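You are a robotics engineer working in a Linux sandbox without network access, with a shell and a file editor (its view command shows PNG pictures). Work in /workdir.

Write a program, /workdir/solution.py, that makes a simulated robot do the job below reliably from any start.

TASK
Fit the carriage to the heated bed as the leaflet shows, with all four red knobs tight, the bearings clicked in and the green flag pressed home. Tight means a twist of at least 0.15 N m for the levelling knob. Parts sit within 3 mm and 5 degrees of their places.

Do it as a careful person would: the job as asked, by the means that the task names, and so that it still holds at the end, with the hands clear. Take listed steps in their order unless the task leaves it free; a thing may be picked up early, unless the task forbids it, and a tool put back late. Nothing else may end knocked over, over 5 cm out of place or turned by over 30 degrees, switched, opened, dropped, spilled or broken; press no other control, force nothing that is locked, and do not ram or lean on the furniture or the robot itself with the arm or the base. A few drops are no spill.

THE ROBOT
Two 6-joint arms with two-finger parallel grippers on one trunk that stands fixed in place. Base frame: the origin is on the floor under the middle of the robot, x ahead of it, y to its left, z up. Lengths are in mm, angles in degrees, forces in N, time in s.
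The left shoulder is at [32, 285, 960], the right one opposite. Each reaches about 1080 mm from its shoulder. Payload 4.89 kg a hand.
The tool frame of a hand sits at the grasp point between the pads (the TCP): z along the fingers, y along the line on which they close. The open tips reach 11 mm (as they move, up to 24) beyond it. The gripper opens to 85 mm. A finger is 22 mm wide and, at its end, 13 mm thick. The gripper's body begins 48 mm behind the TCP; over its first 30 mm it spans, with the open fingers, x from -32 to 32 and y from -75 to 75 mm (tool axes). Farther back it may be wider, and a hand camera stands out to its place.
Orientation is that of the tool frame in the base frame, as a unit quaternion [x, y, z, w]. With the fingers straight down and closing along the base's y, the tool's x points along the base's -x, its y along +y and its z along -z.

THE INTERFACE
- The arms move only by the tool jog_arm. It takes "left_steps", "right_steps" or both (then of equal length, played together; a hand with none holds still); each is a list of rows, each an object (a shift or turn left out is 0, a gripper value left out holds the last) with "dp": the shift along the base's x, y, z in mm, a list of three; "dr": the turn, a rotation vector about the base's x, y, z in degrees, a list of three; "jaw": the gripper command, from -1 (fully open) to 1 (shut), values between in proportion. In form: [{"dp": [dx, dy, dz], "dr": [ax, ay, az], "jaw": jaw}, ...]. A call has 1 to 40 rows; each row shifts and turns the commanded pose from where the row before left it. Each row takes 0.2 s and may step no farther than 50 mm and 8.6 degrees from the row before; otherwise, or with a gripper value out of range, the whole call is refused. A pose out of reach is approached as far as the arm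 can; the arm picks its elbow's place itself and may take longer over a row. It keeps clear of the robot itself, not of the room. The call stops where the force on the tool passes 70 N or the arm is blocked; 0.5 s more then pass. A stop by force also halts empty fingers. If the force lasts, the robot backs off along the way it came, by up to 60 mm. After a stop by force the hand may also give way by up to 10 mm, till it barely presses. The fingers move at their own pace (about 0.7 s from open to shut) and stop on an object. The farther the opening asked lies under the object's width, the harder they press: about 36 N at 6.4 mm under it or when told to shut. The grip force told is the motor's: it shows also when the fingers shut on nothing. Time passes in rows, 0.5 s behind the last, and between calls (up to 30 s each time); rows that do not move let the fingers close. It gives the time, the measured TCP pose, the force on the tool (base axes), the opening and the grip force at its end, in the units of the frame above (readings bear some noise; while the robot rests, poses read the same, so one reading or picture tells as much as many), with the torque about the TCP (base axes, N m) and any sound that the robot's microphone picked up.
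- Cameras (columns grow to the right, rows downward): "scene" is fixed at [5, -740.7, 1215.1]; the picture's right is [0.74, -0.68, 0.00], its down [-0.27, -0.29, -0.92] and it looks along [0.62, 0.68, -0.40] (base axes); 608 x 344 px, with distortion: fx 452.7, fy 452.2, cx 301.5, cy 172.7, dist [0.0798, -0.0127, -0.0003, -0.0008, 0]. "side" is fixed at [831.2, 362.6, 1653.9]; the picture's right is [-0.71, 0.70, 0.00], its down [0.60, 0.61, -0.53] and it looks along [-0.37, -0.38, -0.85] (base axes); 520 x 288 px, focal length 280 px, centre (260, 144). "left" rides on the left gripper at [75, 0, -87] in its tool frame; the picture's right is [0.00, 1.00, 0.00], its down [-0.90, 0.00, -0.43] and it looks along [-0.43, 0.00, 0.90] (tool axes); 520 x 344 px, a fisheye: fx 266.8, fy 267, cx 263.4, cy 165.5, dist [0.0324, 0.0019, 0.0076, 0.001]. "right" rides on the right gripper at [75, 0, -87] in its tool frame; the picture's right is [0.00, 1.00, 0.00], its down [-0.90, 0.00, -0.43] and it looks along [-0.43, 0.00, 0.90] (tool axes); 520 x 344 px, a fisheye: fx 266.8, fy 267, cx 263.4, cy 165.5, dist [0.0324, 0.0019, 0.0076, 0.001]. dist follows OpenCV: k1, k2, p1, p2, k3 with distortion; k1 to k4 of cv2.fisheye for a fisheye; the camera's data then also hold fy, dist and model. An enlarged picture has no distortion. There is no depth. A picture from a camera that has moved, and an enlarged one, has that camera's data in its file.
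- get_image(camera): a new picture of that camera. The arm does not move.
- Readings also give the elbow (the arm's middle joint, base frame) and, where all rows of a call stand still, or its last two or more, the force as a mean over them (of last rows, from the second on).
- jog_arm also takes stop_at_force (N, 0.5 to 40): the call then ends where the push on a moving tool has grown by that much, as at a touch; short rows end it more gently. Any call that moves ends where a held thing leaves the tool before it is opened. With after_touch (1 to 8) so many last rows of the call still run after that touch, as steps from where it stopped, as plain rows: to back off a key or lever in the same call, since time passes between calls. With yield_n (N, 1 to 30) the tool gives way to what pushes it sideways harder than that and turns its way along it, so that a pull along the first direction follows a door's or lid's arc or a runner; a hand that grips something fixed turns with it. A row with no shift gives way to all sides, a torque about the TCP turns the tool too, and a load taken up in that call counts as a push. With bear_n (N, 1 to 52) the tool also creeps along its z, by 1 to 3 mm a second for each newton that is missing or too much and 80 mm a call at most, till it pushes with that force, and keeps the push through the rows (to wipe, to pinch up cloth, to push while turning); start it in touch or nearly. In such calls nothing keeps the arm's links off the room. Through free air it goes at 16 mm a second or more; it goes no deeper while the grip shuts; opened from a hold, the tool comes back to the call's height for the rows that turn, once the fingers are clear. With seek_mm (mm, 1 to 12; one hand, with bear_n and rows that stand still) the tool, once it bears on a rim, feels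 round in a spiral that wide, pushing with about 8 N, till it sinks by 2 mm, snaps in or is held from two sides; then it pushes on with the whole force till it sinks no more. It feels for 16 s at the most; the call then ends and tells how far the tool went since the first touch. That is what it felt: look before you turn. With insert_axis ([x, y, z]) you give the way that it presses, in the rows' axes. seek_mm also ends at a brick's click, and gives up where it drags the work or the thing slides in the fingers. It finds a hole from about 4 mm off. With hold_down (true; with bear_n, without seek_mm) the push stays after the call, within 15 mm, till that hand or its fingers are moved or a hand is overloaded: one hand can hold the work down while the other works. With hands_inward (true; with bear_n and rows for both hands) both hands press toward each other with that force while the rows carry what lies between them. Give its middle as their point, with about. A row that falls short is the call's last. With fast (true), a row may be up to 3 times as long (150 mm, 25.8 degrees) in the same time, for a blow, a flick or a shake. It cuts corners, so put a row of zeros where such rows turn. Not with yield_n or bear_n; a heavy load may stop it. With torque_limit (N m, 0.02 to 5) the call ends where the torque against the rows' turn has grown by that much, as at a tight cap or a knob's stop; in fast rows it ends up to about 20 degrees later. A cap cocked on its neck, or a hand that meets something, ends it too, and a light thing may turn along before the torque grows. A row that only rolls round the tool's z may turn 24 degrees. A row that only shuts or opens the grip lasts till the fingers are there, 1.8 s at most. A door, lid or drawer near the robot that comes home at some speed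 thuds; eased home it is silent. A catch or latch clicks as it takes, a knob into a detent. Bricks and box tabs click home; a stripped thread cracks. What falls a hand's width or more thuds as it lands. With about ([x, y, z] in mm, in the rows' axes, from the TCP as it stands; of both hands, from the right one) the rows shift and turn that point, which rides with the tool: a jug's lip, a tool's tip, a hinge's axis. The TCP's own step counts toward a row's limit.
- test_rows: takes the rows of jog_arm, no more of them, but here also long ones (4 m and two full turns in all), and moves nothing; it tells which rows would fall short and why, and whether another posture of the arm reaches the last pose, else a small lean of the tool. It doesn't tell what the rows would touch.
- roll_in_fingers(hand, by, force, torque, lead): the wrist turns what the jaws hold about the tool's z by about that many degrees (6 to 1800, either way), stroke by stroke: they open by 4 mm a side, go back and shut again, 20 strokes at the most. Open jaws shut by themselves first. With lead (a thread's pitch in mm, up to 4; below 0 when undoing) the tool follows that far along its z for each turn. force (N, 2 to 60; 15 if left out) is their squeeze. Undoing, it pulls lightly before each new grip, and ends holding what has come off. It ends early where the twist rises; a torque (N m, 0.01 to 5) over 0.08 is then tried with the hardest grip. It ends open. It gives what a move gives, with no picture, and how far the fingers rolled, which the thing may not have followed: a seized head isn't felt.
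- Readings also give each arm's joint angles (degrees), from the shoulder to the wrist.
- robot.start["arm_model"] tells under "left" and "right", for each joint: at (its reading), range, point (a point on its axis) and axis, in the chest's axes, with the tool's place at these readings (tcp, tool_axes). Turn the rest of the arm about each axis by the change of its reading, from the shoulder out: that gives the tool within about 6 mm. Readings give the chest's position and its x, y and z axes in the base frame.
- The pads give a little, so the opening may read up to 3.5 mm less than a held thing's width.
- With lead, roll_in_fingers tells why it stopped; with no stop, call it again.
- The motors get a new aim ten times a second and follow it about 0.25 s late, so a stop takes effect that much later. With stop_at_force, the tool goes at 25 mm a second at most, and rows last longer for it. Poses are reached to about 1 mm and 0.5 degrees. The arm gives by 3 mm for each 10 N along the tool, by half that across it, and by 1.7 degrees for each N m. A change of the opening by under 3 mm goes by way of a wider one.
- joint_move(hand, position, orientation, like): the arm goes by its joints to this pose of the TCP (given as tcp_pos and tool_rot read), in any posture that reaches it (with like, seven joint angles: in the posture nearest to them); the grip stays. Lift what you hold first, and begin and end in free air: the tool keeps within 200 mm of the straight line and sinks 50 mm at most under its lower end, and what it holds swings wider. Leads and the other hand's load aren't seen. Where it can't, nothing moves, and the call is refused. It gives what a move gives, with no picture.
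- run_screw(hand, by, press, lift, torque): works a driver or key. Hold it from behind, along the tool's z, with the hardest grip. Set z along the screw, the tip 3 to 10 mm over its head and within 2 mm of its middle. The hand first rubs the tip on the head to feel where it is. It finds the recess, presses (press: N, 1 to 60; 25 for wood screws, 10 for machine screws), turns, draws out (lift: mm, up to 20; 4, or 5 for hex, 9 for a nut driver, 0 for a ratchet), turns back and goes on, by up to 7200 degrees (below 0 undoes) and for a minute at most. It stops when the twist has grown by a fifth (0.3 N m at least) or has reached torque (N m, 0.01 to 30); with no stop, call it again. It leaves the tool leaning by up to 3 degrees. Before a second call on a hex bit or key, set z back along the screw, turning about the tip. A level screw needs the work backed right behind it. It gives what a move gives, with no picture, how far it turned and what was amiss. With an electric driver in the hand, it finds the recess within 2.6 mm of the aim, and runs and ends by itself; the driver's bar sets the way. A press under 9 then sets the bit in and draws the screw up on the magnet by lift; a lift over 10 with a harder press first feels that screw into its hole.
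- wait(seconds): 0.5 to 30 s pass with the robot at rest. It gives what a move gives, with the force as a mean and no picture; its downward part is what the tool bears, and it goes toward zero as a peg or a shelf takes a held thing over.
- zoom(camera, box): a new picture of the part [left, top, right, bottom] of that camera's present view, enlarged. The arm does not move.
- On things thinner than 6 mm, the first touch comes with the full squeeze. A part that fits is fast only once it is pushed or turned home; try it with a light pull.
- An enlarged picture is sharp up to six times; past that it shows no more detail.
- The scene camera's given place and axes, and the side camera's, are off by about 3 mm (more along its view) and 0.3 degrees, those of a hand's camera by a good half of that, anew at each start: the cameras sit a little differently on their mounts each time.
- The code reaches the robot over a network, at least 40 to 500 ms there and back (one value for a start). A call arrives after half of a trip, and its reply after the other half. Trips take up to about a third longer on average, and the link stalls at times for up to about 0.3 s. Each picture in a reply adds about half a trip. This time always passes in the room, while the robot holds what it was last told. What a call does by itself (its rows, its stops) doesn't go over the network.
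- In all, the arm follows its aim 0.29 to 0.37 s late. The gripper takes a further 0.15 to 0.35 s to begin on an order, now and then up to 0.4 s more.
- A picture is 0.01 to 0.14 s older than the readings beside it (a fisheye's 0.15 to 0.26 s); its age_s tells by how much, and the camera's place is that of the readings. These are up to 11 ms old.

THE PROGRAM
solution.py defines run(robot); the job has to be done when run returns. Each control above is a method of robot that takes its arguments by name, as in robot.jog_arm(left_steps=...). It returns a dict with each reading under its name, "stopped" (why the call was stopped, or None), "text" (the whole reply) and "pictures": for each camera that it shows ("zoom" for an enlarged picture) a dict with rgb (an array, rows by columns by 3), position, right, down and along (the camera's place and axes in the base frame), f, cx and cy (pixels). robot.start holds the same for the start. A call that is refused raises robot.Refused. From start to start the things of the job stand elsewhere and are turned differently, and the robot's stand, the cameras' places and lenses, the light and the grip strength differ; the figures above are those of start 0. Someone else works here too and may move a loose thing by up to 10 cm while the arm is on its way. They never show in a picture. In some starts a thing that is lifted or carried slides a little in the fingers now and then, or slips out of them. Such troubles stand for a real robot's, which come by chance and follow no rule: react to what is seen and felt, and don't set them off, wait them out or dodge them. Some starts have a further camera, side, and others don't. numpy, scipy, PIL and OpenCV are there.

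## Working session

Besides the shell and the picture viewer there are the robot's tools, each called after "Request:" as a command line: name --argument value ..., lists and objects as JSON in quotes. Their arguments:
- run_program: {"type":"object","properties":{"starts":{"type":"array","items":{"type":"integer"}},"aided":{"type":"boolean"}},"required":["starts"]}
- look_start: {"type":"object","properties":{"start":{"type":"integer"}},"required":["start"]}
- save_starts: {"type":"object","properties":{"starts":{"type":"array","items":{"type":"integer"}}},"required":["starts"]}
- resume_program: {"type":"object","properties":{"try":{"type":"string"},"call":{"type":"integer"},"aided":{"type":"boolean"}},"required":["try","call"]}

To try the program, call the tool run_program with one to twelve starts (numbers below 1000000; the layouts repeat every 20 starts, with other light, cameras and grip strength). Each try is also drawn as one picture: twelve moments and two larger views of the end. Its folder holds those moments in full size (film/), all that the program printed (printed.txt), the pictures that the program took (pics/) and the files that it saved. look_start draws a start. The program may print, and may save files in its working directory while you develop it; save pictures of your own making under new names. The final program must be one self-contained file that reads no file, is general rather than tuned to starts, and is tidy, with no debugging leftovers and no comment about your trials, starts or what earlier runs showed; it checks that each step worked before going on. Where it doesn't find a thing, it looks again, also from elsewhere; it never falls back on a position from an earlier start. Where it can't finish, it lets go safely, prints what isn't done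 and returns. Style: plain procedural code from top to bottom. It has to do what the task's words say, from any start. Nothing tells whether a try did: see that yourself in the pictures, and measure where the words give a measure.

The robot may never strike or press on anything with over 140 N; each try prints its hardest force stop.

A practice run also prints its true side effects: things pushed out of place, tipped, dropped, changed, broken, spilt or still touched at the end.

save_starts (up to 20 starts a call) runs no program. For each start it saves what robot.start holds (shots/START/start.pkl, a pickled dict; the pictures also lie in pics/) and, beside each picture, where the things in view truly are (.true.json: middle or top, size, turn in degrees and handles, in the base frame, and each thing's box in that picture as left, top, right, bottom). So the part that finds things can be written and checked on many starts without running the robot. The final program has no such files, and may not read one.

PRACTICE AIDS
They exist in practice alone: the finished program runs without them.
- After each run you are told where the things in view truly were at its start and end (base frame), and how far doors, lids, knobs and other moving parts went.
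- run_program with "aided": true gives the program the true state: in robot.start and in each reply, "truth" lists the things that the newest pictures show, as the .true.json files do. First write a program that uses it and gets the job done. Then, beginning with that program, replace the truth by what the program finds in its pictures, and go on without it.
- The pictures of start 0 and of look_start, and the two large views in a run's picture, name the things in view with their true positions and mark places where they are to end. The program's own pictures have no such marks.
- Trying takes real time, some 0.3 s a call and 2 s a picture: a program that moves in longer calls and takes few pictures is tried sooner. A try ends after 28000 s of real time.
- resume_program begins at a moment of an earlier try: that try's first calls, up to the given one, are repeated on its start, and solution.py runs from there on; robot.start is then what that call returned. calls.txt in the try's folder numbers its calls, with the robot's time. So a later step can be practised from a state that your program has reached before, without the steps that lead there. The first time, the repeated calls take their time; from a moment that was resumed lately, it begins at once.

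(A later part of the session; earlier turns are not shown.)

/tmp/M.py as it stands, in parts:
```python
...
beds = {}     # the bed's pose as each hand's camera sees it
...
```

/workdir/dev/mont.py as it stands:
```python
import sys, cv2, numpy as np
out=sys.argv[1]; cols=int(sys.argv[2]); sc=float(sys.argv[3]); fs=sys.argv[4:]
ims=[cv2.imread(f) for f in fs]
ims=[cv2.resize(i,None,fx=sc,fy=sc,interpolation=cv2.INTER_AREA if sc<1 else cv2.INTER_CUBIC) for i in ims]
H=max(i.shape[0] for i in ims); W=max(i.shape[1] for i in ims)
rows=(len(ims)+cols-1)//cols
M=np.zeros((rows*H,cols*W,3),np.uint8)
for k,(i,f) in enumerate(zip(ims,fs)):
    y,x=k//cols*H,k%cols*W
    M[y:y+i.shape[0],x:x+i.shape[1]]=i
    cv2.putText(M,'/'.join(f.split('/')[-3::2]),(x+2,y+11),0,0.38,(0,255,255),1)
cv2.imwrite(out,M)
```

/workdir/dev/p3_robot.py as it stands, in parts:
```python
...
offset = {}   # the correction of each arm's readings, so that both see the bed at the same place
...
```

Request:
run_program --starts '[22,23,24,25,26,27,28,29,30,31,32,33]' --aided true

```text
start 22: the program ran to its end; ended at 164 s after 58 calls; force stops 0; side effects: none; picture: runs/014_start22/film.png
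truly, at the start (base frame, mm): strain relief middle [711.0, -160.0, 748.0], turned -174.0 degrees; short spacer middle [542.0, 3.0, 747.0], turned -31.0 degrees; long spacer middle [275.0, -231.0, 749.0], turned -117.0 degrees; long spacer middle [428.0, -77.0, 749.0], turned -115.0 degrees; long spacer middle [285.0, -137.0, 749.0], turned 2.0 degrees; bed carriage middle [394.0, 331.0, 751.0], turned 179.0 degrees; linear bearing middle [629.0, -92.0, 747.0], turned 143.0 degrees; linear bearing middle [600.0, 388.0, 747.0], turned -25.0 degrees; linear bearing middle [470.0, -131.0, 747.0], turned -104.0 degrees; levelling knob middle [551.0, -52.0, 745.0], turned -172.0 degrees; levelling knob middle [338.0, -111.0, 745.0], turned -115.0 degrees; levelling knob middle [559.0, -141.0, 745.0], turned -106.0 degrees; levelling knob middle [424.0, -234.0, 745.0], turned -36.0 degrees; end stop flag middle [626.0, 290.0, 758.0], turned -109.0 degrees; bed leaflet middle [755.0, 179.0, 873.0], turned -91.0 degrees; bearing rest middle [570.0, 175.0, 749.0], turned -90.0 degrees
truly, at the end (base frame, mm): strain relief middle [711.0, -160.0, 748.0], turned -174.0 degrees; short spacer middle [542.0, 3.0, 747.0], turned -31.0 degrees; long spacer middle [275.0, -231.0, 749.0], turned -117.0 degrees; long spacer middle [428.0, -77.0, 749.0], turned -115.0 degrees; long spacer middle [285.0, -137.0, 749.0], turned 2.0 degrees; bed carriage middle [394.0, 331.0, 751.0], turned 179.0 degrees; linear bearing middle [629.0, -92.0, 747.0], turned 143.0 degrees; linear bearing middle [600.0, 388.0, 747.0], turned -25.0 degrees; linear bearing middle [470.0, -131.0, 747.0], turned -104.0 degrees; levelling knob middle [551.0, -52.0, 745.0], turned -172.0 degrees; levelling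 knob middle [338.0, -111.0, 745.0], turned -115.0 degrees; levelling knob middle [559.0, -141.0, 745.0], turned -106.0 degrees; levelling knob middle [424.0, -234.0, 745.0], turned -36.0 degrees; end stop flag middle [626.0, 290.0, 758.0], turned -109.0 degrees; bed leaflet middle [755.0, 179.0, 873.0], turned -91.0 degrees; double gear middle [325.0, 580.0, 749.0], turned -59.0 degrees
bed True 1 1 ['leaflet', 'rest']
diff [-1.12, -1.96, -0.9] [-0.01, 0.1, 0.01] 14
t 163.7 20

start 23: the program ran to its end; ended at 162 s after 60 calls; force stops 0; side effects: none; picture: runs/014_start23/film.png
truly, at the start (base frame, mm): strain relief middle [558.0, -140.0, 748.0], turned -177.0 degrees; short spacer middle [492.0, -155.0, 747.0], turned 6.0 degrees; long spacer middle [282.0, -337.0, 749.0], turned 69.0 degrees; long spacer middle [413.0, -366.0, 749.0], turned -167.0 degrees; long spacer middle [533.0, -218.0, 749.0], turned -29.0 degrees; bed carriage middle [325.0, 197.0, 751.0], turned -98.0 degrees; linear bearing middle [475.0, 15.0, 747.0], turned 105.0 degrees; linear bearing middle [585.0, 146.0, 747.0], turned 21.0 degrees; linear bearing middle [407.0, -242.0, 747.0], turned 83.0 degrees; levelling knob middle [252.0, -213.0, 745.0], turned -100.0 degrees; levelling knob middle [318.0, -180.0, 745.0], turned -96.0 degrees; levelling knob middle [527.0, -320.0, 745.0], turned 64.0 degrees; levelling knob middle [433.0, -314.0, 745.0], turned 23.0 degrees; end stop flag middle [598.0, 199.0, 758.0], turned -105.0 degrees; bed leaflet middle [705.0, -138.0, 873.0], turned -92.0 degrees; bearing rest middle [520.0, 75.0, 749.0], turned -90.0 degrees
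truly, at the end (base frame, mm): strain relief middle [558.0, -140.0, 748.0], turned -177.0 degrees; short spacer middle [492.0, -155.0, 747.0], turned 6.0 degrees; long spacer middle [282.0, -337.0, 749.0], turned 69.0 degrees; long spacer middle [413.0, -366.0, 749.0], turned -167.0 degrees; long spacer middle [533.0, -218.0, 749.0], turned -29.0 degrees; bed carriage middle [325.0, 197.0, 751.0], turned -98.0 degrees; linear bearing middle [475.0, 15.0, 747.0], turned 105.0 degrees; linear bearing middle [585.0, 146.0, 747.0], turned 21.0 degrees; linear bearing middle [407.0, -242.0, 747.0], turned 83.0 degrees; levelling knob middle [252.0, -213.0, 745.0], turned -100.0 degrees; levelling knob middle [318.0, -180.0, 745.0], turned -96.0 degrees; levelling knob middle [527.0, -320.0, 745.0], turned 64.0 degrees; levelling knob middle [433.0, -314.0, 745.0], turned 23.0 degrees; end stop flag middle [598.0, 199.0, 758.0], turned -105.0 degrees; bed leaflet middle [705.0, -138.0, 873.0], turned -92.0 degrees; bridge pillar middle [438.0, 590.0, 764.0], turned 90.0 degrees
bed True 1 1 ['leaflet', 'rest']
diff [0.84, -0.03, -0.9] [-0.06, -0.14, -0.12] 14
t 162.1 22

start 24: the program crashed; ended at 49 s after 18 calls; force stops 0; side effects: none; picture: runs/014_start24/film.png
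truly, at the start (base frame, mm): strain relief middle [506.0, -115.0, 748.0], turned 11.0 degrees; short spacer middle [427.0, -254.0, 747.0], turned 150.0 degrees; long spacer middle [232.0, -329.0, 749.0], turned 45.0 degrees; long spacer middle [439.0, -180.0, 749.0], turned -148.0 degrees; long spacer middle [224.0, -371.0, 749.0], turned 69.0 degrees; bed carriage middle [351.0, 228.0, 751.0], turned 20.0 degrees; linear bearing middle [656.0, 208.0, 747.0], turned 142.0 degrees; linear bearing middle [472.0, 70.0, 747.0], turned 86.0 degrees; linear bearing middle [456.0, -21.0, 747.0], turned -80.0 degrees; levelling knob middle [253.0, -232.0, 745.0], turned -1.0 degrees; levelling knob middle [503.0, -183.0, 745.0], turned -107.0 degrees; levelling knob middle [342.0, -253.0, 745.0], turned -74.0 degrees; levelling knob middle [324.0, -336.0, 745.0], turned 44.0 degrees; end stop flag middle [550.0, -251.0, 758.0], turned 67.0 degrees; bearing rest middle [534.0, 87.0, 749.0], turned -89.0 degrees; bed leaflet middle [711.0, -137.0, 873.0], turned -101.0 degrees
truly, at the end (base frame, mm): strain relief middle [506.0, -115.0, 748.0], turned 11.0 degrees; short spacer middle [427.0, -254.0, 747.0], turned 150.0 degrees; long spacer middle [232.0, -329.0, 749.0], turned 45.0 degrees; long spacer middle [439.0, -180.0, 749.0], turned -148.0 degrees; long spacer middle [224.0, -371.0, 749.0], turned 69.0 degrees; bed carriage middle [351.0, 228.0, 751.0], turned 20.0 degrees; linear bearing middle [656.0, 208.0, 747.0], turned 142.0 degrees; linear bearing middle [472.0, 70.0, 747.0], turned 86.0 degrees; linear bearing middle [456.0, -21.0, 747.0], turned -80.0 degrees; levelling knob middle [253.0, -232.0, 745.0], turned -1.0 degrees; levelling knob middle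 [503.0, -183.0, 745.0], turned -107.0 degrees; levelling knob middle [342.0, -253.0, 745.0], turned -74.0 degrees; levelling knob middle [324.0, -336.0, 745.0], turned 44.0 degrees; end stop flag middle [550.0, -251.0, 758.0], turned 67.0 degrees; heated bed middle [345.0, -30.0, 761.0], turned -90.0 degrees; bearing rest middle [534.0, 87.0, 749.0], turned -89.0 degrees
bed True 1 1 ['leaflet', 'rest']
Traceback (most recent call last):
  File "solution.py", line 787, in run
    bed=calibrate(robot,hand)
  File "solution.py", line 753, in calibrate
    middle, corner = place(bed, (0, 0, 6)), place(bed, (-69, 80, 6))
                     ~~~~~^^^^^^^^^^^^^^^^
  File "solution.py", line 31, in place
    return np.asarray(points, float) @ pose[:3, :3].T + pose[:3, 3]
                                       ~~~~^^^^^^^^
TypeError: 'NoneType' object is not subscriptable

start 25: the program crashed; ended at 45 s after 18 calls; force stops 0; side effects: none; picture: runs/014_start25/film.png
truly, at the start (base frame, mm): strain relief middle [578.0, -196.0, 748.0], turned -96.0 degrees; short spacer middle [213.0, -224.0, 747.0], turned 146.0 degrees; long spacer middle [365.0, -292.0, 749.0], turned 69.0 degrees; long spacer middle [302.0, -252.0, 749.0], turned -98.0 degrees; long spacer middle [481.0, -209.0, 749.0], turned -92.0 degrees; bed carriage middle [349.0, 184.0, 751.0], turned 79.0 degrees; linear bearing middle [479.0, -9.0, 747.0], turned -68.0 degrees; linear bearing middle [589.0, 181.0, 748.0], turned -25.0 degrees; linear bearing middle [488.0, -124.0, 747.0], turned -37.0 degrees; levelling knob middle [446.0, -290.0, 745.0], turned -70.0 degrees; levelling knob middle [291.0, -308.0, 745.0], turned -55.0 degrees; levelling knob middle [519.0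, -315.0, 745.0], turned -157.0 degrees; levelling knob middle [387.0, -376.0, 745.0], turned 130.0 degrees; end stop flag middle [542.0, 201.0, 758.0], turned 61.0 degrees; bed leaflet middle [731.0, -93.0, 873.0], turned -97.0 degrees; bearing rest middle [546.0, 23.0, 749.0], turned -82.0 degrees
truly, at the end (base frame, mm): strain relief middle [578.0, -196.0, 748.0], turned -96.0 degrees; short spacer middle [213.0, -224.0, 747.0], turned 146.0 degrees; long spacer middle [365.0, -292.0, 749.0], turned 69.0 degrees; long spacer middle [302.0, -252.0, 749.0], turned -98.0 degrees; long spacer middle [481.0, -209.0, 749.0], turned -92.0 degrees; bed carriage middle [349.0, 184.0, 751.0], turned 79.0 degrees; linear bearing middle [479.0, -9.0, 747.0], turned -68.0 degrees; linear bearing middle [589.0, 181.0, 748.0], turned -25.0 degrees; linear bearing middle [488.0, -124.0, 747.0], turned -37.0 degrees; levelling knob middle [446.0, -290.0, 745.0], turned -70.0 degrees; levelling knob middle [291.0, -308.0, 745.0], turned -55.0 degrees; levelling knob middle [519.0, -315.0, 745.0], turned -157.0 degrees; levelling knob middle [387.0, -376.0, 745.0], turned 130.0 degrees; end stop flag middle [542.0, 201.0, 758.0], turned 61.0 degrees; heated bed middle [345.0, -80.0, 761.0], turned -90.0 degrees; bearing rest middle [546.0, 23.0, 749.0], turned -82.0 degrees
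bed True 1 1 ['leaflet', 'rest']
Traceback (most recent call last):
  File "solution.py", line 787, in run
    bed=calibrate(robot,hand)
  File "solution.py", line 753, in calibrate
    middle, corner = place(bed, (0, 0, 6)), place(bed, (-69, 80, 6))
                     ~~~~~^^^^^^^^^^^^^^^^
  File "solution.py", line 31, in place
    return np.asarray(points, float) @ pose[:3, :3].T + pose[:3, 3]
                                       ~~~~^^^^^^^^
TypeError: 'NoneType' object is not subscriptable

start 26: the program crashed; ended at 49 s after 16 calls; force stops 0; side effects: none; picture: runs/014_start26/film.png
truly, at the start (base frame, mm): strain relief middle [520.0, -49.0, 748.0], turned 171.0 degrees; short spacer middle [622.0, -59.0, 747.0], turned -136.0 degrees; long spacer middle [516.0, -148.0, 749.0], turned -32.0 degrees; long spacer middle [562.0, -158.0, 749.0], turned -129.0 degrees; long spacer middle [669.0, -63.0, 749.0], turned -62.0 degrees; bed carriage middle [813.0, 350.0, 751.0], turned -48.0 degrees; linear bearing middle [735.0, 45.0, 747.0], turned -138.0 degrees; linear bearing middle [722.0, -48.0, 747.0], turned -171.0 degrees; linear bearing middle [946.0, 277.0, 747.0], turned -11.0 degrees; levelling knob middle [597.0, -117.0, 745.0], turned 135.0 degrees; levelling knob middle [491.0, 77.0, 745.0], turned 151.0 degrees; levelling knob middle [405.0, -13.0, 745.0], turned -46.0 degrees; levelling knob middle [571.0, -12.0, 745.0], turned 33.0 degrees; end stop flag middle [582.0, -219.0, 758.0], turned 150.0 degrees; heated bed middle [647.0, 159.0, 761.0], turned -135.0 degrees; bed leaflet middle [880.0, -142.0, 873.0], turned -143.0 degrees
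truly, at the end (base frame, mm): strain relief middle [520.0, -49.0, 748.0], turned 171.0 degrees; short spacer middle [622.0, -59.0, 747.0], turned -136.0 degrees; long spacer middle [516.0, -148.0, 749.0], turned -32.0 degrees; long spacer middle [562.0, -158.0, 749.0], turned -129.0 degrees; long spacer middle [669.0, -63.0, 749.0], turned -62.0 degrees; bed carriage middle [813.0, 350.0, 751.0], turned -48.0 degrees; linear bearing middle [735.0, 45.0, 747.0], turned -138.0 degrees; linear bearing middle [722.0, -48.0, 747.0], turned -171.0 degrees; linear bearing middle [946.0, 277.0, 747.0], turned -11.0 degrees; levelling knob middle [597.0, -117.0, 745.0], turned 135.0 degrees; levelling knob middle [491.0, 77.0, 745.0], turned 151.0 degrees; levelling knob middle [405.0, -13.0, 745.0], turned -46.0 degrees; levelling knob middle [571.0, -12.0, 745.0], turned 33.0 degrees; end stop flag middle [582.0, -219.0, 758.0], turned 150.0 degrees; heated bed middle [647.0, 159.0, 761.0], turned -135.0 degrees; bearing rest middle [845.0, 109.0, 749.0], turned -135.0 degrees
bed True 1 1 ['leaflet', 'rest']
Traceback (most recent call last):
  File "solution.py", line 787, in run
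    bed=calibrate(robot,hand)
  File "solution.py", line 753, in calibrate
    middle, corner = place(bed, (0, 0, 6)), place(bed, (-69, 80, 6))
                     ~~~~~^^^^^^^^^^^^^^^^
  File "solution.py", line 31, in place
    return np.asarray(points, float) @ pose[:3, :3].T + pose[:3, 3]
                                       ~~~~^^^^^^^^
TypeError: 'NoneType' object is not subscriptable

start 27: the program ran to its end; ended at 147 s after 58 calls; force stops 0; side effects: none; picture: runs/014_start27/film.png
truly, at the start (base frame, mm): strain relief middle [672.0, -218.0, 748.0], turned 7.0 degrees; short spacer middle [478.0, -228.0, 747.0], turned -123.0 degrees; long spacer middle [488.0, -66.0, 749.0], turned -11.0 degrees; long spacer middle [517.0, -132.0, 749.0], turned 93.0 degrees; long spacer middle [582.0, -50.0, 749.0], turned 69.0 degrees; bed carriage middle [424.0, 328.0, 751.0], turned 45.0 degrees; linear bearing middle [666.0, 260.0, 747.0], turned 125.0 degrees; linear bearing middle [584.0, 270.0, 747.0], turned 107.0 degrees; linear bearing middle [579.0, 159.0, 750.0], turned 140.0 degrees; levelling knob middle [458.0, -132.0, 745.0], turned -45.0 degrees; levelling knob middle [355.0, -192.0, 745.0], turned 139.0 degrees; levelling knob middle [672.0, -162.0, 745.0], turned -108.0 degrees; levelling knob middle [655.0, -12.0, 745.0], turned -91.0 degrees; end stop flag middle [632.0, 163.0, 764.0], turned -172.0 degrees; bearing rest middle [620.0, 175.0, 749.0], turned -90.0 degrees; heated bed middle [445.0, 70.0, 761.0], turned -90.0 degrees
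truly, at the end (base frame, mm): strain relief middle [672.0, -218.0, 748.0], turned 7.0 degrees; short spacer middle [478.0, -228.0, 747.0], turned -123.0 degrees; long spacer middle [488.0, -66.0, 749.0], turned -11.0 degrees; long spacer middle [517.0, -132.0, 749.0], turned 93.0 degrees; long spacer middle [582.0, -50.0, 749.0], turned 69.0 degrees; bed carriage middle [424.0, 328.0, 751.0], turned 45.0 degrees; linear bearing middle [666.0, 260.0, 747.0], turned 125.0 degrees; linear bearing middle [584.0, 270.0, 747.0], turned 107.0 degrees; linear bearing middle [579.0, 159.0, 750.0], turned 140.0 degrees; levelling knob middle [458.0, -132.0, 745.0], turned -45.0 degrees; levelling knob middle [355.0, -192.0, 745.0], turned 139.0 degrees; levelling knob middle [672.0, -162.0, 745.0], turned -108.0 degrees; levelling knob middle [655.0, -12.0, 745.0], turned -91.0 degrees; end stop flag middle [632.0, 163.0, 764.0], turned -172.0 degrees; double gear middle [375.0, 580.0, 749.0], turned -59.0 degrees; bed leaflet middle [834.0, 118.0, 873.0], turned -85.0 degrees
bed True 1 1 ['leaflet', 'rest']
diff [0.58, 0.02, -0.62] [0.03, 0.1, -0.15] 14
t 146.4 20

start 28: the program ran to its end; ended at 164 s after 59 calls; force stops 0; side effects: none; picture: runs/014_start28/film.png
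truly, at the start (base frame, mm): strain relief middle [562.0, -161.0, 748.0], turned 76.0 degrees; short spacer middle [441.0, -109.0, 747.0], turned 22.0 degrees; long spacer middle [486.0, -162.0, 749.0], turned 3.0 degrees; long spacer middle [542.0, -93.0, 749.0], turned 42.0 degrees; long spacer middle [609.0, -70.0, 749.0], turned -143.0 degrees; bed carriage middle [740.0, 264.0, 751.0], turned 31.0 degrees; linear bearing middle [708.0, -6.0, 754.0], turned -44.0 degrees; linear bearing middle [944.0, 125.0, 747.0], turned -143.0 degrees; linear bearing middle [801.0, 123.0, 747.0], turned -136.0 degrees; levelling knob middle [400.0, -63.0, 745.0], turned -123.0 degrees; levelling knob middle [442.0, -223.0, 745.0], turned 75.0 degrees; levelling knob middle [470.0, -18.0, 745.0], turned 69.0 degrees; levelling knob middle [350.0, 4.0, 745.0], turned 144.0 degrees; end stop flag middle [525.0, -122.0, 758.0], turned 52.0 degrees; heated bed middle [576.0, 88.0, 761.0], turned -135.0 degrees; bed leaflet middle [852.0, -175.0, 873.0], turned -147.0 degrees
truly, at the end (base frame, mm): strain relief middle [562.0, -161.0, 748.0], turned 76.0 degrees; short spacer middle [441.0, -109.0, 747.0], turned 22.0 degrees; long spacer middle [486.0, -162.0, 749.0], turned 3.0 degrees; long spacer middle [542.0, -93.0, 749.0], turned 42.0 degrees; long spacer middle [609.0, -70.0, 749.0], turned -143.0 degrees; bed carriage middle [740.0, 264.0, 751.0], turned 31.0 degrees; linear bearing middle [708.0, -6.0, 754.0], turned -44.0 degrees; linear bearing middle [944.0, 125.0, 747.0], turned -143.0 degrees; linear bearing middle [801.0, 123.0, 747.0], turned -136.0 degrees; levelling knob middle [400.0, -63.0, 745.0], turned -123.0 degrees; levelling knob middle [442.0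, -223.0, 745.0], turned 75.0 degrees; levelling knob middle [470.0, -18.0, 745.0], turned 69.0 degrees; levelling knob middle [350.0, 4.0, 745.0], turned 144.0 degrees; end stop flag middle [525.0, -122.0, 758.0], turned 52.0 degrees; bearing rest middle [762.0, 15.0, 749.0], turned -136.0 degrees; heated bed middle [576.0, 88.0, 761.0], turned -135.0 degrees
bed True 1 1 ['leaflet', 'rest']
diff [0.55, -1.04, -0.42] [0.02, 0.04, 0.27] 14
t 163.7 20

start 29: the program crashed; ended at 50 s after 18 calls; force stops 0; side effects: none; picture: runs/014_start29/film.png
truly, at the start (base frame, mm): strain relief middle [624.0, -106.0, 748.0], turned 178.0 degrees; short spacer middle [619.0, -24.0, 747.0], turned 67.0 degrees; long spacer middle [355.0, -73.0, 749.0], turned 98.0 degrees; long spacer middle [319.0, 84.0, 749.0], turned 99.0 degrees; long spacer middle [532.0, -69.0, 749.0], turned 79.0 degrees; bed carriage middle [428.0, 335.0, 751.0], turned -87.0 degrees; linear bearing middle [503.0, 215.0, 747.0], turned -3.0 degrees; linear bearing middle [662.0, 59.0, 747.0], turned 100.0 degrees; linear bearing middle [560.0, 272.0, 747.0], turned 116.0 degrees; levelling knob middle [523.0, -172.0, 745.0], turned 158.0 degrees; levelling knob middle [623.0, -163.0, 745.0], turned -53.0 degrees; levelling knob middle [449.0, -111.0, 745.0], turned -162.0 degrees; levelling knob middle [353.0, -164.0, 745.0], turned 177.0 degrees; end stop flag middle [692.0, -40.0, 758.0], turned 88.0 degrees; bearing rest middle [620.0, 175.0, 749.0], turned -90.0 degrees; bed leaflet middle [794.0, 195.0, 873.0], turned -90.0 degrees
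truly, at the end (base frame, mm): strain relief middle [624.0, -106.0, 748.0], turned 178.0 degrees; short spacer middle [619.0, -24.0, 747.0], turned 67.0 degrees; long spacer middle [355.0, -73.0, 749.0], turned 98.0 degrees; long spacer middle [319.0, 84.0, 749.0], turned 99.0 degrees; long spacer middle [532.0, -69.0, 749.0], turned 79.0 degrees; bed carriage middle [428.0, 335.0, 751.0], turned -87.0 degrees; linear bearing middle [503.0, 215.0, 747.0], turned -3.0 degrees; linear bearing middle [662.0, 59.0, 747.0], turned 100.0 degrees; linear bearing middle [560.0, 272.0, 747.0], turned 116.0 degrees; levelling knob middle [523.0, -172.0, 745.0], turned 158.0 degrees; levelling knob middle [623.0, -163.0, 745.0], turned -53.0 degrees; levelling knob middle [449.0, -111.0, 745.0], turned -162.0 degrees; levelling knob middle [353.0, -164.0, 745.0], turned 177.0 degrees; end stop flag middle [692.0, -40.0, 758.0], turned 88.0 degrees; heated bed middle [445.0, 70.0, 761.0], turned -90.0 degrees; bearing rest middle [620.0, 175.0, 749.0], turned -90.0 degrees
bed True 1 1 ['leaflet', 'rest']
Traceback (most recent call last):
  File "solution.py", line 787, in run
    bed=calibrate(robot,hand)
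  File "solution.py", line 753, in calibrate
    middle, corner = place(bed, (0, 0, 6)), place(bed, (-69, 80, 6))
                     ~~~~~^^^^^^^^^^^^^^^^
  File "solution.py", line 31, in place
    return np.asarray(points, float) @ pose[:3, :3].T + pose[:3, 3]
                                       ~~~~^^^^^^^^
TypeError: 'NoneType' object is not subscriptable

start 30: the program ran to its end; ended at 142 s after 58 calls; force stops 0; side effects: none; picture: runs/014_start30/film.png
truly, at the start (base frame, mm): strain relief middle [599.0, -157.0, 748.0], turned 84.0 degrees; short spacer middle [514.0, -152.0, 747.0], turned -22.0 degrees; long spacer middle [496.0, -187.0, 749.0], turned 90.0 degrees; long spacer middle [456.0, -174.0, 749.0], turned -140.0 degrees; long spacer middle [519.0, -117.0, 749.0], turned -100.0 degrees; bed carriage middle [446.0, 289.0, 751.0], turned -101.0 degrees; linear bearing middle [579.0, 83.0, 747.0], turned -57.0 degrees; linear bearing middle [598.0, -79.0, 747.0], turned 136.0 degrees; linear bearing middle [709.0, 291.0, 747.0], turned 166.0 degrees; levelling knob middle [371.0, -275.0, 745.0], turned -111.0 degrees; levelling knob middle [344.0, -186.0, 745.0], turned -49.0 degrees; levelling knob middle [584.0, -260.0, 745.0], turned -81.0 degrees; levelling knob middle [453.0, -289.0, 745.0], turned 58.0 degrees; end stop flag middle [638.0, -186.0, 758.0], turned 28.0 degrees; bearing rest middle [620.0, 125.0, 749.0], turned -90.0 degrees; bed leaflet middle [809.0, -2.0, 873.0], turned -85.0 degrees
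truly, at the end (base frame, mm): strain relief middle [599.0, -157.0, 748.0], turned 84.0 degrees; short spacer middle [514.0, -152.0, 747.0], turned -22.0 degrees; long spacer middle [496.0, -187.0, 749.0], turned 90.0 degrees; long spacer middle [456.0, -174.0, 749.0], turned -140.0 degrees; long spacer middle [519.0, -117.0, 749.0], turned -100.0 degrees; bed carriage middle [446.0, 289.0, 751.0], turned -101.0 degrees; linear bearing middle [579.0, 83.0, 747.0], turned -57.0 degrees; linear bearing middle [598.0, -79.0, 747.0], turned 136.0 degrees; linear bearing middle [709.0, 291.0, 747.0], turned 166.0 degrees; levelling knob middle [371.0, -275.0, 745.0], turned -111.0 degrees; levelling knob middle [344.0, -186.0, 745.0], turned -49.0 degrees; levelling knob middle [584.0, -260.0, 745.0], turned -81.0 degrees; levelling knob middle [453.0, -289.0, 745.0], turned 58.0 degrees; end stop flag middle [638.0, -186.0, 758.0], turned 28.0 degrees; double gear middle [375.0, 530.0, 749.0], turned -59.0 degrees; bearing rest middle [620.0, 125.0, 749.0], turned -90.0 degrees
bed True 1 1 ['leaflet', 'rest']
diff [-1.23, -2.86, 0.15] [-0.06, -0.07, -0.1] 14
t 141.8 21

start 31: the program crashed; ended at 89 s after 31 calls; force stops 0; side effects: none; picture: runs/014_start31/film.png
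truly, at the start (base frame, mm): strain relief middle [500.0, -162.0, 748.0], turned 8.0 degrees; short spacer middle [562.0, -197.0, 747.0], turned 7.0 degrees; long spacer middle [409.0, -130.0, 749.0], turned -59.0 degrees; long spacer middle [305.0, -106.0, 749.0], turned 139.0 degrees; long spacer middle [617.0, -171.0, 749.0], turned 117.0 degrees; bed carriage middle [408.0, 266.0, 751.0], turned 174.0 degrees; linear bearing middle [538.0, 378.0, 747.0], turned -88.0 degrees; linear bearing middle [592.0, 319.0, 747.0], turned -41.0 degrees; linear bearing middle [541.0, 222.0, 747.0], turned -87.0 degrees; levelling knob middle [491.0, -225.0, 745.0], turned 117.0 degrees; levelling knob middle [356.0, -261.0, 745.0], turned 75.0 degrees; levelling knob middle [706.0, -192.0, 745.0], turned -71.0 degrees; levelling knob middle [427.0, -196.0, 745.0], turned -91.0 degrees; end stop flag middle [575.0, 165.0, 758.0], turned -78.0 degrees; bed leaflet middle [769.0, 102.0, 873.0], turned -88.0 degrees; bearing rest middle [620.0, 125.0, 749.0], turned -90.0 degrees
truly, at the end (base frame, mm): strain relief middle [500.0, -162.0, 748.0], turned 8.0 degrees; short spacer middle [562.0, -197.0, 747.0], turned 7.0 degrees; long spacer middle [409.0, -130.0, 749.0], turned -59.0 degrees; long spacer middle [305.0, -106.0, 749.0], turned 139.0 degrees; long spacer middle [617.0, -171.0, 749.0], turned 117.0 degrees; bed carriage middle [408.0, 266.0, 751.0], turned 174.0 degrees; linear bearing middle [538.0, 378.0, 747.0], turned -88.0 degrees; linear bearing middle [592.0, 319.0, 747.0], turned -41.0 degrees; linear bearing middle [541.0, 222.0, 747.0], turned -87.0 degrees; levelling knob middle [491.0, -225.0, 745.0], turned 117.0 degrees; levelling knob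 middle [356.0, -261.0, 745.0], turned 75.0 degrees; levelling knob middle [706.0, -192.0, 745.0], turned -71.0 degrees; levelling knob middle [427.0, -196.0, 745.0], turned -91.0 degrees; end stop flag middle [575.0, 165.0, 758.0], turned -78.0 degrees; heated bed middle [445.0, 20.0, 761.0], turned -90.0 degrees; bearing rest middle [620.0, 125.0, 749.0], turned -90.0 degrees
bed True 1 1 ['leaflet', 'rest']
Traceback (most recent call last):
ValueError: not enough values to unpack (expected 2, got 0)

During handling of the above exception, another exception occurred:

Traceback (most recent call last):
  File "solution.py", line 791, in run
    offset[hand]=things[2]['pose']@inv(bed); aim[hand]=offset[hand]@aim[hand]
                                   ~~~^^^^^
numpy.linalg.LinAlgError: 0-dimensional array given. Array must be at least two-dimensional

start 32: the program crashed; ended at 50 s after 18 calls; force stops 0; side effects: none; picture: runs/014_start32/film.png
truly, at the start (base frame, mm): strain relief middle [601.0, -183.0, 748.0], turned -9.0 degrees; short spacer middle [576.0, -242.0, 747.0], turned -142.0 degrees; long spacer middle [529.0, -190.0, 749.0], turned -42.0 degrees; long spacer middle [653.0, -135.0, 749.0], turned -137.0 degrees; long spacer middle [374.0, -296.0, 749.0], turned -36.0 degrees; bed carriage middle [470.0, 243.0, 751.0], turned -4.0 degrees; linear bearing middle [719.0, 8.0, 747.0], turned -127.0 degrees; linear bearing middle [607.0, 152.0, 747.0], turned -161.0 degrees; linear bearing middle [385.0, -193.0, 747.0], turned -60.0 degrees; levelling knob middle [450.0, -242.0, 745.0], turned 138.0 degrees; levelling knob middle [390.0, -352.0, 745.0], turned -47.0 degrees; levelling knob middle [709.0, -288.0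, 745.0], turned -113.0 degrees; levelling knob middle [614.0, -324.0, 745.0], turned -65.0 degrees; end stop flag middle [355.0, -12.0, 758.0], turned -170.0 degrees; bearing rest middle [670.0, 75.0, 749.0], turned -90.0 degrees; heated bed middle [495.0, -30.0, 761.0], turned -90.0 degrees
truly, at the end (base frame, mm): strain relief middle [601.0, -183.0, 748.0], turned -9.0 degrees; short spacer middle [576.0, -242.0, 747.0], turned -142.0 degrees; long spacer middle [529.0, -190.0, 749.0], turned -42.0 degrees; long spacer middle [653.0, -135.0, 749.0], turned -137.0 degrees; long spacer middle [374.0, -296.0, 749.0], turned -36.0 degrees; bed carriage middle [470.0, 243.0, 751.0], turned -4.0 degrees; linear bearing middle [719.0, 8.0, 747.0], turned -127.0 degrees; linear bearing middle [607.0, 152.0, 747.0], turned -161.0 degrees; linear bearing middle [385.0, -193.0, 747.0], turned -60.0 degrees; levelling knob middle [450.0, -242.0, 745.0], turned 138.0 degrees; levelling knob middle [390.0, -352.0, 745.0], turned -47.0 degrees; levelling knob middle [709.0, -288.0, 745.0], turned -113.0 degrees; levelling knob middle [614.0, -324.0, 745.0], turned -65.0 degrees; end stop flag middle [355.0, -12.0, 758.0], turned -170.0 degrees; heated bed middle [495.0, -30.0, 761.0], turned -90.0 degrees; bearing rest middle [670.0, 75.0, 749.0], turned -90.0 degrees
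bed True 1 1 ['leaflet', 'rest']
Traceback (most recent call last):
  File "solution.py", line 787, in run
    bed=calibrate(robot,hand)
  File "solution.py", line 753, in calibrate
    middle, corner = place(bed, (0, 0, 6)), place(bed, (-69, 80, 6))
                     ~~~~~^^^^^^^^^^^^^^^^
  File "solution.py", line 31, in place
    return np.asarray(points, float) @ pose[:3, :3].T + pose[:3, 3]
                                       ~~~~^^^^^^^^
TypeError: 'NoneType' object is not subscriptable

start 33: the program ran to its end; ended at 163 s after 58 calls; force stops 0; side effects: none; picture: runs/014_start33/film.png
truly, at the start (base frame, mm): strain relief middle [737.0, -132.0, 748.0], turned -57.0 degrees; short spacer middle [718.0, -30.0, 747.0], turned 81.0 degrees; long spacer middle [658.0, -33.0, 749.0], turned 86.0 degrees; long spacer middle [420.0, -135.0, 749.0], turned -37.0 degrees; long spacer middle [392.0, -92.0, 749.0], turned -152.0 degrees; bed carriage middle [476.0, 343.0, 751.0], turned -4.0 degrees; linear bearing middle [656.0, 5.0, 748.0], turned -18.0 degrees; linear bearing middle [632.0, 391.0, 747.0], turned 48.0 degrees; linear bearing middle [479.0, 205.0, 747.0], turned 169.0 degrees; levelling knob middle [488.0, -226.0, 745.0], turned 25.0 degrees; levelling knob middle [460.0, -79.0, 745.0], turned -129.0 degrees; levelling knob middle [650.0, -141.0, 745.0], turned 16.0 degrees; levelling knob middle [576.0, -132.0, 745.0], turned 54.0 degrees; end stop flag middle [609.0, 235.0, 758.0], turned -82.0 degrees; heated bed middle [495.0, 70.0, 761.0], turned -90.0 degrees; bearing rest middle [670.0, 175.0, 749.0], turned -90.0 degrees
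truly, at the end (base frame, mm): strain relief middle [737.0, -132.0, 748.0], turned -57.0 degrees; short spacer middle [718.0, -30.0, 747.0], turned 81.0 degrees; long spacer middle [658.0, -33.0, 749.0], turned 86.0 degrees; long spacer middle [420.0, -135.0, 749.0], turned -37.0 degrees; long spacer middle [392.0, -92.0, 749.0], turned -152.0 degrees; bed carriage middle [476.0, 343.0, 751.0], turned -4.0 degrees; linear bearing middle [656.0, 5.0, 748.0], turned -18.0 degrees; linear bearing middle [632.0, 391.0, 747.0], turned 48.0 degrees; linear bearing middle [479.0, 205.0, 747.0], turned 169.0 degrees; levelling knob middle [488.0, -226.0, 745.0], turned 25.0 degrees; levelling knob middle [460.0, -79.0, 745.0], turned -129.0 degrees; levelling knob middle [650.0, -141.0, 745.0], turned 16.0 degrees; levelling knob middle [576.0, -132.0, 745.0], turned 54.0 degrees; end stop flag middle [609.0, 235.0, 758.0], turned -82.0 degrees; bed leaflet middle [868.0, 141.0, 873.0], turned -97.0 degrees; double gear middle [425.0, 580.0, 749.0], turned -59.0 degrees
bed True 1 1 ['leaflet', 'rest']
diff [0.07, 0.86, 0.65] [-0.02, 0.0, -0.18] 14
t 162.8 20
```

Request:
run_program --starts '[34,35,36,37,38,39]' --aided true

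```text
start 34: the program ran to its end; ended at 147 s after 58 calls; force stops 0; side effects: none; picture: runs/015_start34/film.png
truly, at the start (base frame, mm): strain relief middle [446.0, -263.0, 748.0], turned -152.0 degrees; short spacer middle [263.0, -60.0, 747.0], turned -54.0 degrees; long spacer middle [487.0, 154.0, 749.0], turned -83.0 degrees; long spacer middle [531.0, -107.0, 749.0], turned -75.0 degrees; long spacer middle [367.0, -113.0, 749.0], turned -150.0 degrees; bed carriage middle [389.0, 289.0, 751.0], turned 77.0 degrees; linear bearing middle [648.0, -50.0, 748.0], turned -134.0 degrees; linear bearing middle [635.0, 112.0, 748.0], turned 97.0 degrees; linear bearing middle [518.0, 41.0, 748.0], turned -134.0 degrees; levelling knob middle [351.0, -207.0, 745.0], turned 25.0 degrees; levelling knob middle [541.0, -195.0, 745.0], turned -149.0 degrees; levelling knob middle [452.0, -140.0, 745.0], turned -173.0 degrees; levelling knob middle [384.0, -273.0, 745.0], turned 175.0 degrees; end stop flag middle [357.0, -154.0, 758.0], turned 75.0 degrees; bed leaflet middle [781.0, 33.0, 873.0], turned -79.0 degrees; bearing rest middle [570.0, 125.0, 749.0], turned -90.0 degrees
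truly, at the end (base frame, mm): strain relief middle [446.0, -263.0, 748.0], turned -152.0 degrees; short spacer middle [263.0, -60.0, 747.0], turned -54.0 degrees; long spacer middle [487.0, 154.0, 749.0], turned -83.0 degrees; long spacer middle [531.0, -107.0, 749.0], turned -75.0 degrees; long spacer middle [367.0, -113.0, 749.0], turned -150.0 degrees; bed carriage middle [389.0, 289.0, 751.0], turned 77.0 degrees; linear bearing middle [648.0, -50.0, 748.0], turned -134.0 degrees; linear bearing middle [635.0, 112.0, 748.0], turned 97.0 degrees; linear bearing middle [518.0, 41.0, 748.0], turned -134.0 degrees; levelling knob middle [351.0, -207.0, 745.0], turned 25.0 degrees; levelling knob middle [541.0, -195.0, 745.0], turned -149.0 degrees; levelling knob middle [452.0, -140.0, 745.0], turned -173.0 degrees; levelling knob middle [384.0, -273.0, 745.0], turned 175.0 degrees; end stop flag middle [357.0, -154.0, 758.0], turned 75.0 degrees; heated bed middle [395.0, 20.0, 761.0], turned -90.0 degrees; double gear middle [325.0, 530.0, 749.0], turned -59.0 degrees
bed True 1 1 ['leaflet', 'rest']
diff [0.65, -0.84, 0.16] [-0.01, 0.11, -0.11] 14
t 146.6 21

start 35: the program ran to its end; ended at 154 s after 58 calls; force stops 0; side effects: none; picture: runs/015_start35/film.png
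truly, at the start (base frame, mm): strain relief middle [661.0, -220.0, 748.0], turned 171.0 degrees; short spacer middle [251.0, -261.0, 747.0], turned 75.0 degrees; long spacer middle [509.0, 196.0, 749.0], turned 148.0 degrees; long spacer middle [606.0, -112.0, 749.0], turned 67.0 degrees; long spacer middle [395.0, -220.0, 749.0], turned 99.0 degrees; bed carriage middle [368.0, 244.0, 751.0], turned -81.0 degrees; linear bearing middle [564.0, 208.0, 751.0], turned 9.0 degrees; linear bearing middle [588.0, 326.0, 747.0], turned -45.0 degrees; linear bearing middle [627.0, 37.0, 755.0], turned -82.0 degrees; levelling knob middle [382.0, -163.0, 745.0], turned 16.0 degrees; levelling knob middle [314.0, -269.0, 745.0], turned -149.0 degrees; levelling knob middle [526.0, -137.0, 745.0], turned 175.0 degrees; levelling knob middle [527.0, -219.0, 745.0], turned 68.0 degrees; end stop flag middle [539.0, -30.0, 758.0], turned -150.0 degrees; bed leaflet middle [782.0, 72.0, 873.0], turned -89.0 degrees; bearing rest middle [620.0, 84.0, 749.0], turned -82.0 degrees
truly, at the end (base frame, mm): strain relief middle [661.0, -220.0, 748.0], turned 171.0 degrees; short spacer middle [251.0, -261.0, 747.0], turned 75.0 degrees; long spacer middle [509.0, 196.0, 749.0], turned 148.0 degrees; long spacer middle [606.0, -112.0, 749.0], turned 67.0 degrees; long spacer middle [395.0, -220.0, 749.0], turned 99.0 degrees; bed carriage middle [368.0, 244.0, 751.0], turned -81.0 degrees; linear bearing middle [564.0, 208.0, 751.0], turned 9.0 degrees; linear bearing middle [588.0, 326.0, 747.0], turned -45.0 degrees; linear bearing middle [627.0, 37.0, 755.0], turned -82.0 degrees; levelling knob middle [382.0, -163.0, 745.0], turned 16.0 degrees; levelling knob middle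 [314.0, -269.0, 745.0], turned -149.0 degrees; levelling knob middle [526.0, -137.0, 745.0], turned 175.0 degrees; levelling knob middle [527.0, -219.0, 745.0], turned 68.0 degrees; end stop flag middle [539.0, -30.0, 758.0], turned -150.0 degrees; double gear middle [325.0, 530.0, 749.0], turned -59.0 degrees; gear train base middle [360.0, 730.0, 779.0], turned -90.0 degrees
bed True 1 1 ['leaflet', 'rest']
diff [0.59, -0.18, -1.24] [0.03, 0.05, -0.05] 14
t 153.3 21

start 36: the program crashed; ended at 88 s after 31 calls; force stops 0; side effects: none; picture: runs/015_start36/film.png
truly, at the start (base frame, mm): strain relief middle [538.0, -250.0, 748.0], turned 138.0 degrees; short spacer middle [453.0, -272.0, 747.0], turned 76.0 degrees; long spacer middle [521.0, -11.0, 749.0], turned -60.0 degrees; long spacer middle [329.0, -124.0, 749.0], turned -107.0 degrees; long spacer middle [261.0, -182.0, 749.0], turned 152.0 degrees; bed carriage middle [373.0, 248.0, 751.0], turned -86.0 degrees; linear bearing middle [619.0, 179.0, 747.0], turned -120.0 degrees; linear bearing middle [504.0, 298.0, 747.0], turned -124.0 degrees; linear bearing middle [434.0, -121.0, 747.0], turned -179.0 degrees; levelling knob middle [421.0, -210.0, 745.0], turned -116.0 degrees; levelling knob middle [292.0, -297.0, 745.0], turned 16.0 degrees; levelling knob middle [347.0, -212.0, 745.0], turned 2.0 degrees; levelling knob middle [608.0, -109.0, 745.0], turned 83.0 degrees; end stop flag middle [489.0, -136.0, 758.0], turned -146.0 degrees; bearing rest middle [570.0, 125.0, 749.0], turned -90.0 degrees; bed leaflet middle [771.0, 53.0, 873.0], turned -88.0 degrees
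truly, at the end (base frame, mm): strain relief middle [538.0, -250.0, 748.0], turned 138.0 degrees; short spacer middle [453.0, -272.0, 747.0], turned 76.0 degrees; long spacer middle [521.0, -11.0, 749.0], turned -60.0 degrees; long spacer middle [329.0, -124.0, 749.0], turned -107.0 degrees; long spacer middle [261.0, -182.0, 749.0], turned 152.0 degrees; bed carriage middle [373.0, 248.0, 751.0], turned -86.0 degrees; linear bearing middle [619.0, 179.0, 747.0], turned -120.0 degrees; linear bearing middle [504.0, 298.0, 747.0], turned -124.0 degrees; linear bearing middle [434.0, -121.0, 747.0], turned -179.0 degrees; levelling knob middle [421.0, -210.0, 745.0], turned -116.0 degrees; levelling knob middle [292.0, -297.0, 745.0], turned 16.0 degrees; levelling knob middle [347.0, -212.0, 745.0], turned 2.0 degrees; levelling knob middle [608.0, -109.0, 745.0], turned 83.0 degrees; end stop flag middle [489.0, -136.0, 758.0], turned -146.0 degrees; heated bed middle [395.0, 20.0, 761.0], turned -90.0 degrees; bearing rest middle [570.0, 125.0, 749.0], turned -90.0 degrees
bed True 1 1 ['leaflet', 'rest']
Traceback (most recent call last):
ValueError: not enough values to unpack (expected 2, got 0)

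During handling of the above exception, another exception occurred:

Traceback (most recent call last):
  File "solution.py", line 791, in run
    offset[hand]=things[2]['pose']@inv(bed); aim[hand]=offset[hand]@aim[hand]
                                   ~~~^^^^^
numpy.linalg.LinAlgError: 0-dimensional array given. Array must be at least two-dimensional

start 37: the program ran to its end; ended at 166 s after 58 calls; force stops 0; side effects: none; picture: runs/015_start37/film.png
truly, at the start (base frame, mm): strain relief middle [557.0, -129.0, 748.0], turned -3.0 degrees; short spacer middle [387.0, -149.0, 747.0], turned 0.0 degrees; long spacer middle [433.0, -146.0, 749.0], turned 165.0 degrees; long spacer middle [486.0, -150.0, 749.0], turned -122.0 degrees; long spacer middle [682.0, -276.0, 749.0], turned 10.0 degrees; bed carriage middle [473.0, 282.0, 751.0], turned -103.0 degrees; linear bearing middle [718.0, 69.0, 751.0], turned 163.0 degrees; linear bearing middle [625.0, 338.0, 747.0], turned 18.0 degrees; linear bearing middle [677.0, -170.0, 747.0], turned -161.0 degrees; levelling knob middle [551.0, -225.0, 745.0], turned 171.0 degrees; levelling knob middle [398.0, -201.0, 745.0], turned -93.0 degrees; levelling knob middle [695.0, -106.0, 745.0], turned 133.0 degrees; levelling knob middle [528.0, -300.0, 745.0], turned 54.0 degrees; end stop flag middle [744.0, 237.0, 758.0], turned 11.0 degrees; heated bed middle [495.0, 20.0, 761.0], turned -90.0 degrees; bearing rest middle [676.0, 95.0, 749.0], turned -85.0 degrees
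truly, at the end (base frame, mm): strain relief middle [557.0, -129.0, 748.0], turned -3.0 degrees; short spacer middle [387.0, -149.0, 747.0], turned 0.0 degrees; long spacer middle [433.0, -146.0, 749.0], turned 165.0 degrees; long spacer middle [486.0, -150.0, 749.0], turned -122.0 degrees; long spacer middle [682.0, -276.0, 749.0], turned 10.0 degrees; bed carriage middle [473.0, 282.0, 751.0], turned -103.0 degrees; linear bearing middle [718.0, 69.0, 751.0], turned 163.0 degrees; linear bearing middle [625.0, 338.0, 747.0], turned 18.0 degrees; linear bearing middle [677.0, -170.0, 747.0], turned -161.0 degrees; levelling knob middle [551.0, -225.0, 745.0], turned 171.0 degrees; levelling knob middle [398.0, -201.0, 745.0], turned -93.0 degrees; levelling knob middle [695.0, -106.0, 745.0], turned 133.0 degrees; levelling knob middle [528.0, -300.0, 745.0], turned 54.0 degrees; end stop flag middle [744.0, 237.0, 758.0], turned 11.0 degrees; heated bed middle [495.0, 20.0, 761.0], turned -90.0 degrees; bed leaflet middle [852.0, -45.0, 873.0], turned -89.0 degrees
bed True 1 1 ['leaflet', 'rest']
diff [-0.28, -1.16, -0.26] [-0.11, -0.1, 0.03] 14
t 165.3 22

start 38: the program crashed; ended at 47 s after 18 calls; force stops 0; side effects: none; picture: runs/015_start38/film.png
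truly, at the start (base frame, mm): strain relief middle [499.0, -148.0, 748.0], turned -80.0 degrees; short spacer middle [576.0, -124.0, 747.0], turned 113.0 degrees; long spacer middle [564.0, -8.0, 749.0], turned -44.0 degrees; long spacer middle [565.0, 45.0, 749.0], turned 25.0 degrees; long spacer middle [527.0, 44.0, 749.0], turned -40.0 degrees; bed carriage middle [366.0, 291.0, 751.0], turned -167.0 degrees; linear bearing middle [516.0, 225.0, 747.0], turned -92.0 degrees; linear bearing middle [718.0, 238.0, 748.0], turned -116.0 degrees; linear bearing middle [544.0, 165.0, 747.0], turned -128.0 degrees; levelling knob middle [389.0, -176.0, 745.0], turned -30.0 degrees; levelling knob middle [388.0, -246.0, 745.0], turned -119.0 degrees; levelling knob middle [278.0, -227.0, 745.0], turned -139.0 degrees; levelling knob middle [626.0, -287.0, 745.0], turned -8.0 degrees; end stop flag middle [321.0, -163.0, 758.0], turned -170.0 degrees; bearing rest middle [629.0, 121.0, 749.0], turned -92.0 degrees; bed leaflet middle [779.0, -5.0, 873.0], turned -89.0 degrees
truly, at the end (base frame, mm): strain relief middle [499.0, -148.0, 748.0], turned -80.0 degrees; short spacer middle [576.0, -124.0, 747.0], turned 113.0 degrees; long spacer middle [564.0, -8.0, 749.0], turned -44.0 degrees; long spacer middle [565.0, 45.0, 749.0], turned 25.0 degrees; long spacer middle [527.0, 44.0, 749.0], turned -40.0 degrees; bed carriage middle [366.0, 291.0, 751.0], turned -167.0 degrees; linear bearing middle [516.0, 225.0, 747.0], turned -92.0 degrees; linear bearing middle [718.0, 238.0, 748.0], turned -116.0 degrees; linear bearing middle [544.0, 165.0, 747.0], turned -128.0 degrees; levelling knob middle [389.0, -176.0, 745.0], turned -30.0 degrees; levelling knob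 middle [388.0, -246.0, 745.0], turned -119.0 degrees; levelling knob middle [278.0, -227.0, 745.0], turned -139.0 degrees; levelling knob middle [626.0, -287.0, 745.0], turned -8.0 degrees; end stop flag middle [321.0, -163.0, 758.0], turned -170.0 degrees; heated bed middle [395.0, 20.0, 761.0], turned -90.0 degrees; bearing rest middle [629.0, 121.0, 749.0], turned -92.0 degrees
bed True 1 1 ['leaflet', 'rest']
Traceback (most recent call last):
  File "solution.py", line 787, in run
    bed=calibrate(robot,hand)
  File "solution.py", line 753, in calibrate
    middle, corner = place(bed, (0, 0, 6)), place(bed, (-69, 80, 6))
                     ~~~~~^^^^^^^^^^^^^^^^
  File "solution.py", line 31, in place
    return np.asarray(points, float) @ pose[:3, :3].T + pose[:3, 3]
                                       ~~~~^^^^^^^^
TypeError: 'NoneType' object is not subscriptable

start 39: the program ran to its end; ended at 159 s after 58 calls; force stops 0; side effects: none; picture: runs/015_start39/film.png
truly, at the start (base frame, mm): strain relief middle [588.0, -325.0, 748.0], turned -74.0 degrees; short spacer middle [374.0, -265.0, 747.0], turned 179.0 degrees; long spacer middle [413.0, -214.0, 749.0], turned -32.0 degrees; long spacer middle [618.0, -155.0, 749.0], turned -24.0 degrees; long spacer middle [611.0, -249.0, 749.0], turned 54.0 degrees; bed carriage middle [380.0, 157.0, 751.0], turned -1.0 degrees; linear bearing middle [579.0, -164.0, 753.0], turned -76.0 degrees; linear bearing middle [559.0, -38.0, 755.0], turned -89.0 degrees; linear bearing middle [555.0, 119.0, 747.0], turned -165.0 degrees; levelling knob middle [359.0, -366.0, 745.0], turned -57.0 degrees; levelling knob middle [288.0, -347.0, 745.0], turned 141.0 degrees; levelling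 knob middle [506.0, -301.0, 745.0], turned 48.0 degrees; levelling knob middle [307.0, -261.0, 745.0], turned 82.0 degrees; end stop flag middle [268.0, -19.0, 758.0], turned -155.0 degrees; bed leaflet middle [747.0, -40.0, 873.0], turned -91.0 degrees; bearing rest middle [560.0, -66.0, 749.0], turned -89.0 degrees
truly, at the end (base frame, mm): strain relief middle [588.0, -325.0, 748.0], turned -74.0 degrees; short spacer middle [374.0, -265.0, 747.0], turned 179.0 degrees; long spacer middle [413.0, -214.0, 749.0], turned -32.0 degrees; long spacer middle [618.0, -155.0, 749.0], turned -24.0 degrees; long spacer middle [611.0, -249.0, 749.0], turned 54.0 degrees; bed carriage middle [380.0, 157.0, 751.0], turned -1.0 degrees; linear bearing middle [579.0, -164.0, 753.0], turned -76.0 degrees; linear bearing middle [559.0, -38.0, 755.0], turned -89.0 degrees; linear bearing middle [555.0, 119.0, 747.0], turned -165.0 degrees; levelling knob middle [359.0, -366.0, 745.0], turned -57.0 degrees; levelling knob middle [288.0, -347.0, 745.0], turned 141.0 degrees; levelling knob middle [506.0, -301.0, 745.0], turned 48.0 degrees; levelling knob middle [307.0, -261.0, 745.0], turned 82.0 degrees; end stop flag middle [268.0, -19.0, 758.0], turned -155.0 degrees; bearing rest middle [560.0, -66.0, 749.0], turned -89.0 degrees; bed leaflet middle [747.0, -40.0, 873.0], turned -91.0 degrees
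bed True 1 1 ['leaflet', 'rest']
diff [-0.76, 0.79, 0.48] [0.05, -0.06, -0.13] 14
t 158.7 22
```

```bash
cd /workdir
python3 dev/mont.py /tmp/m.png 6 0.4 $(for s in 014_start24 014_start25 014_start29 015_start38; do ls runs/$s/pics/*zoom.png | tail -6; done); ls runs/014_start26/pics/*zoom.png | wc -l
```

```text
7
```

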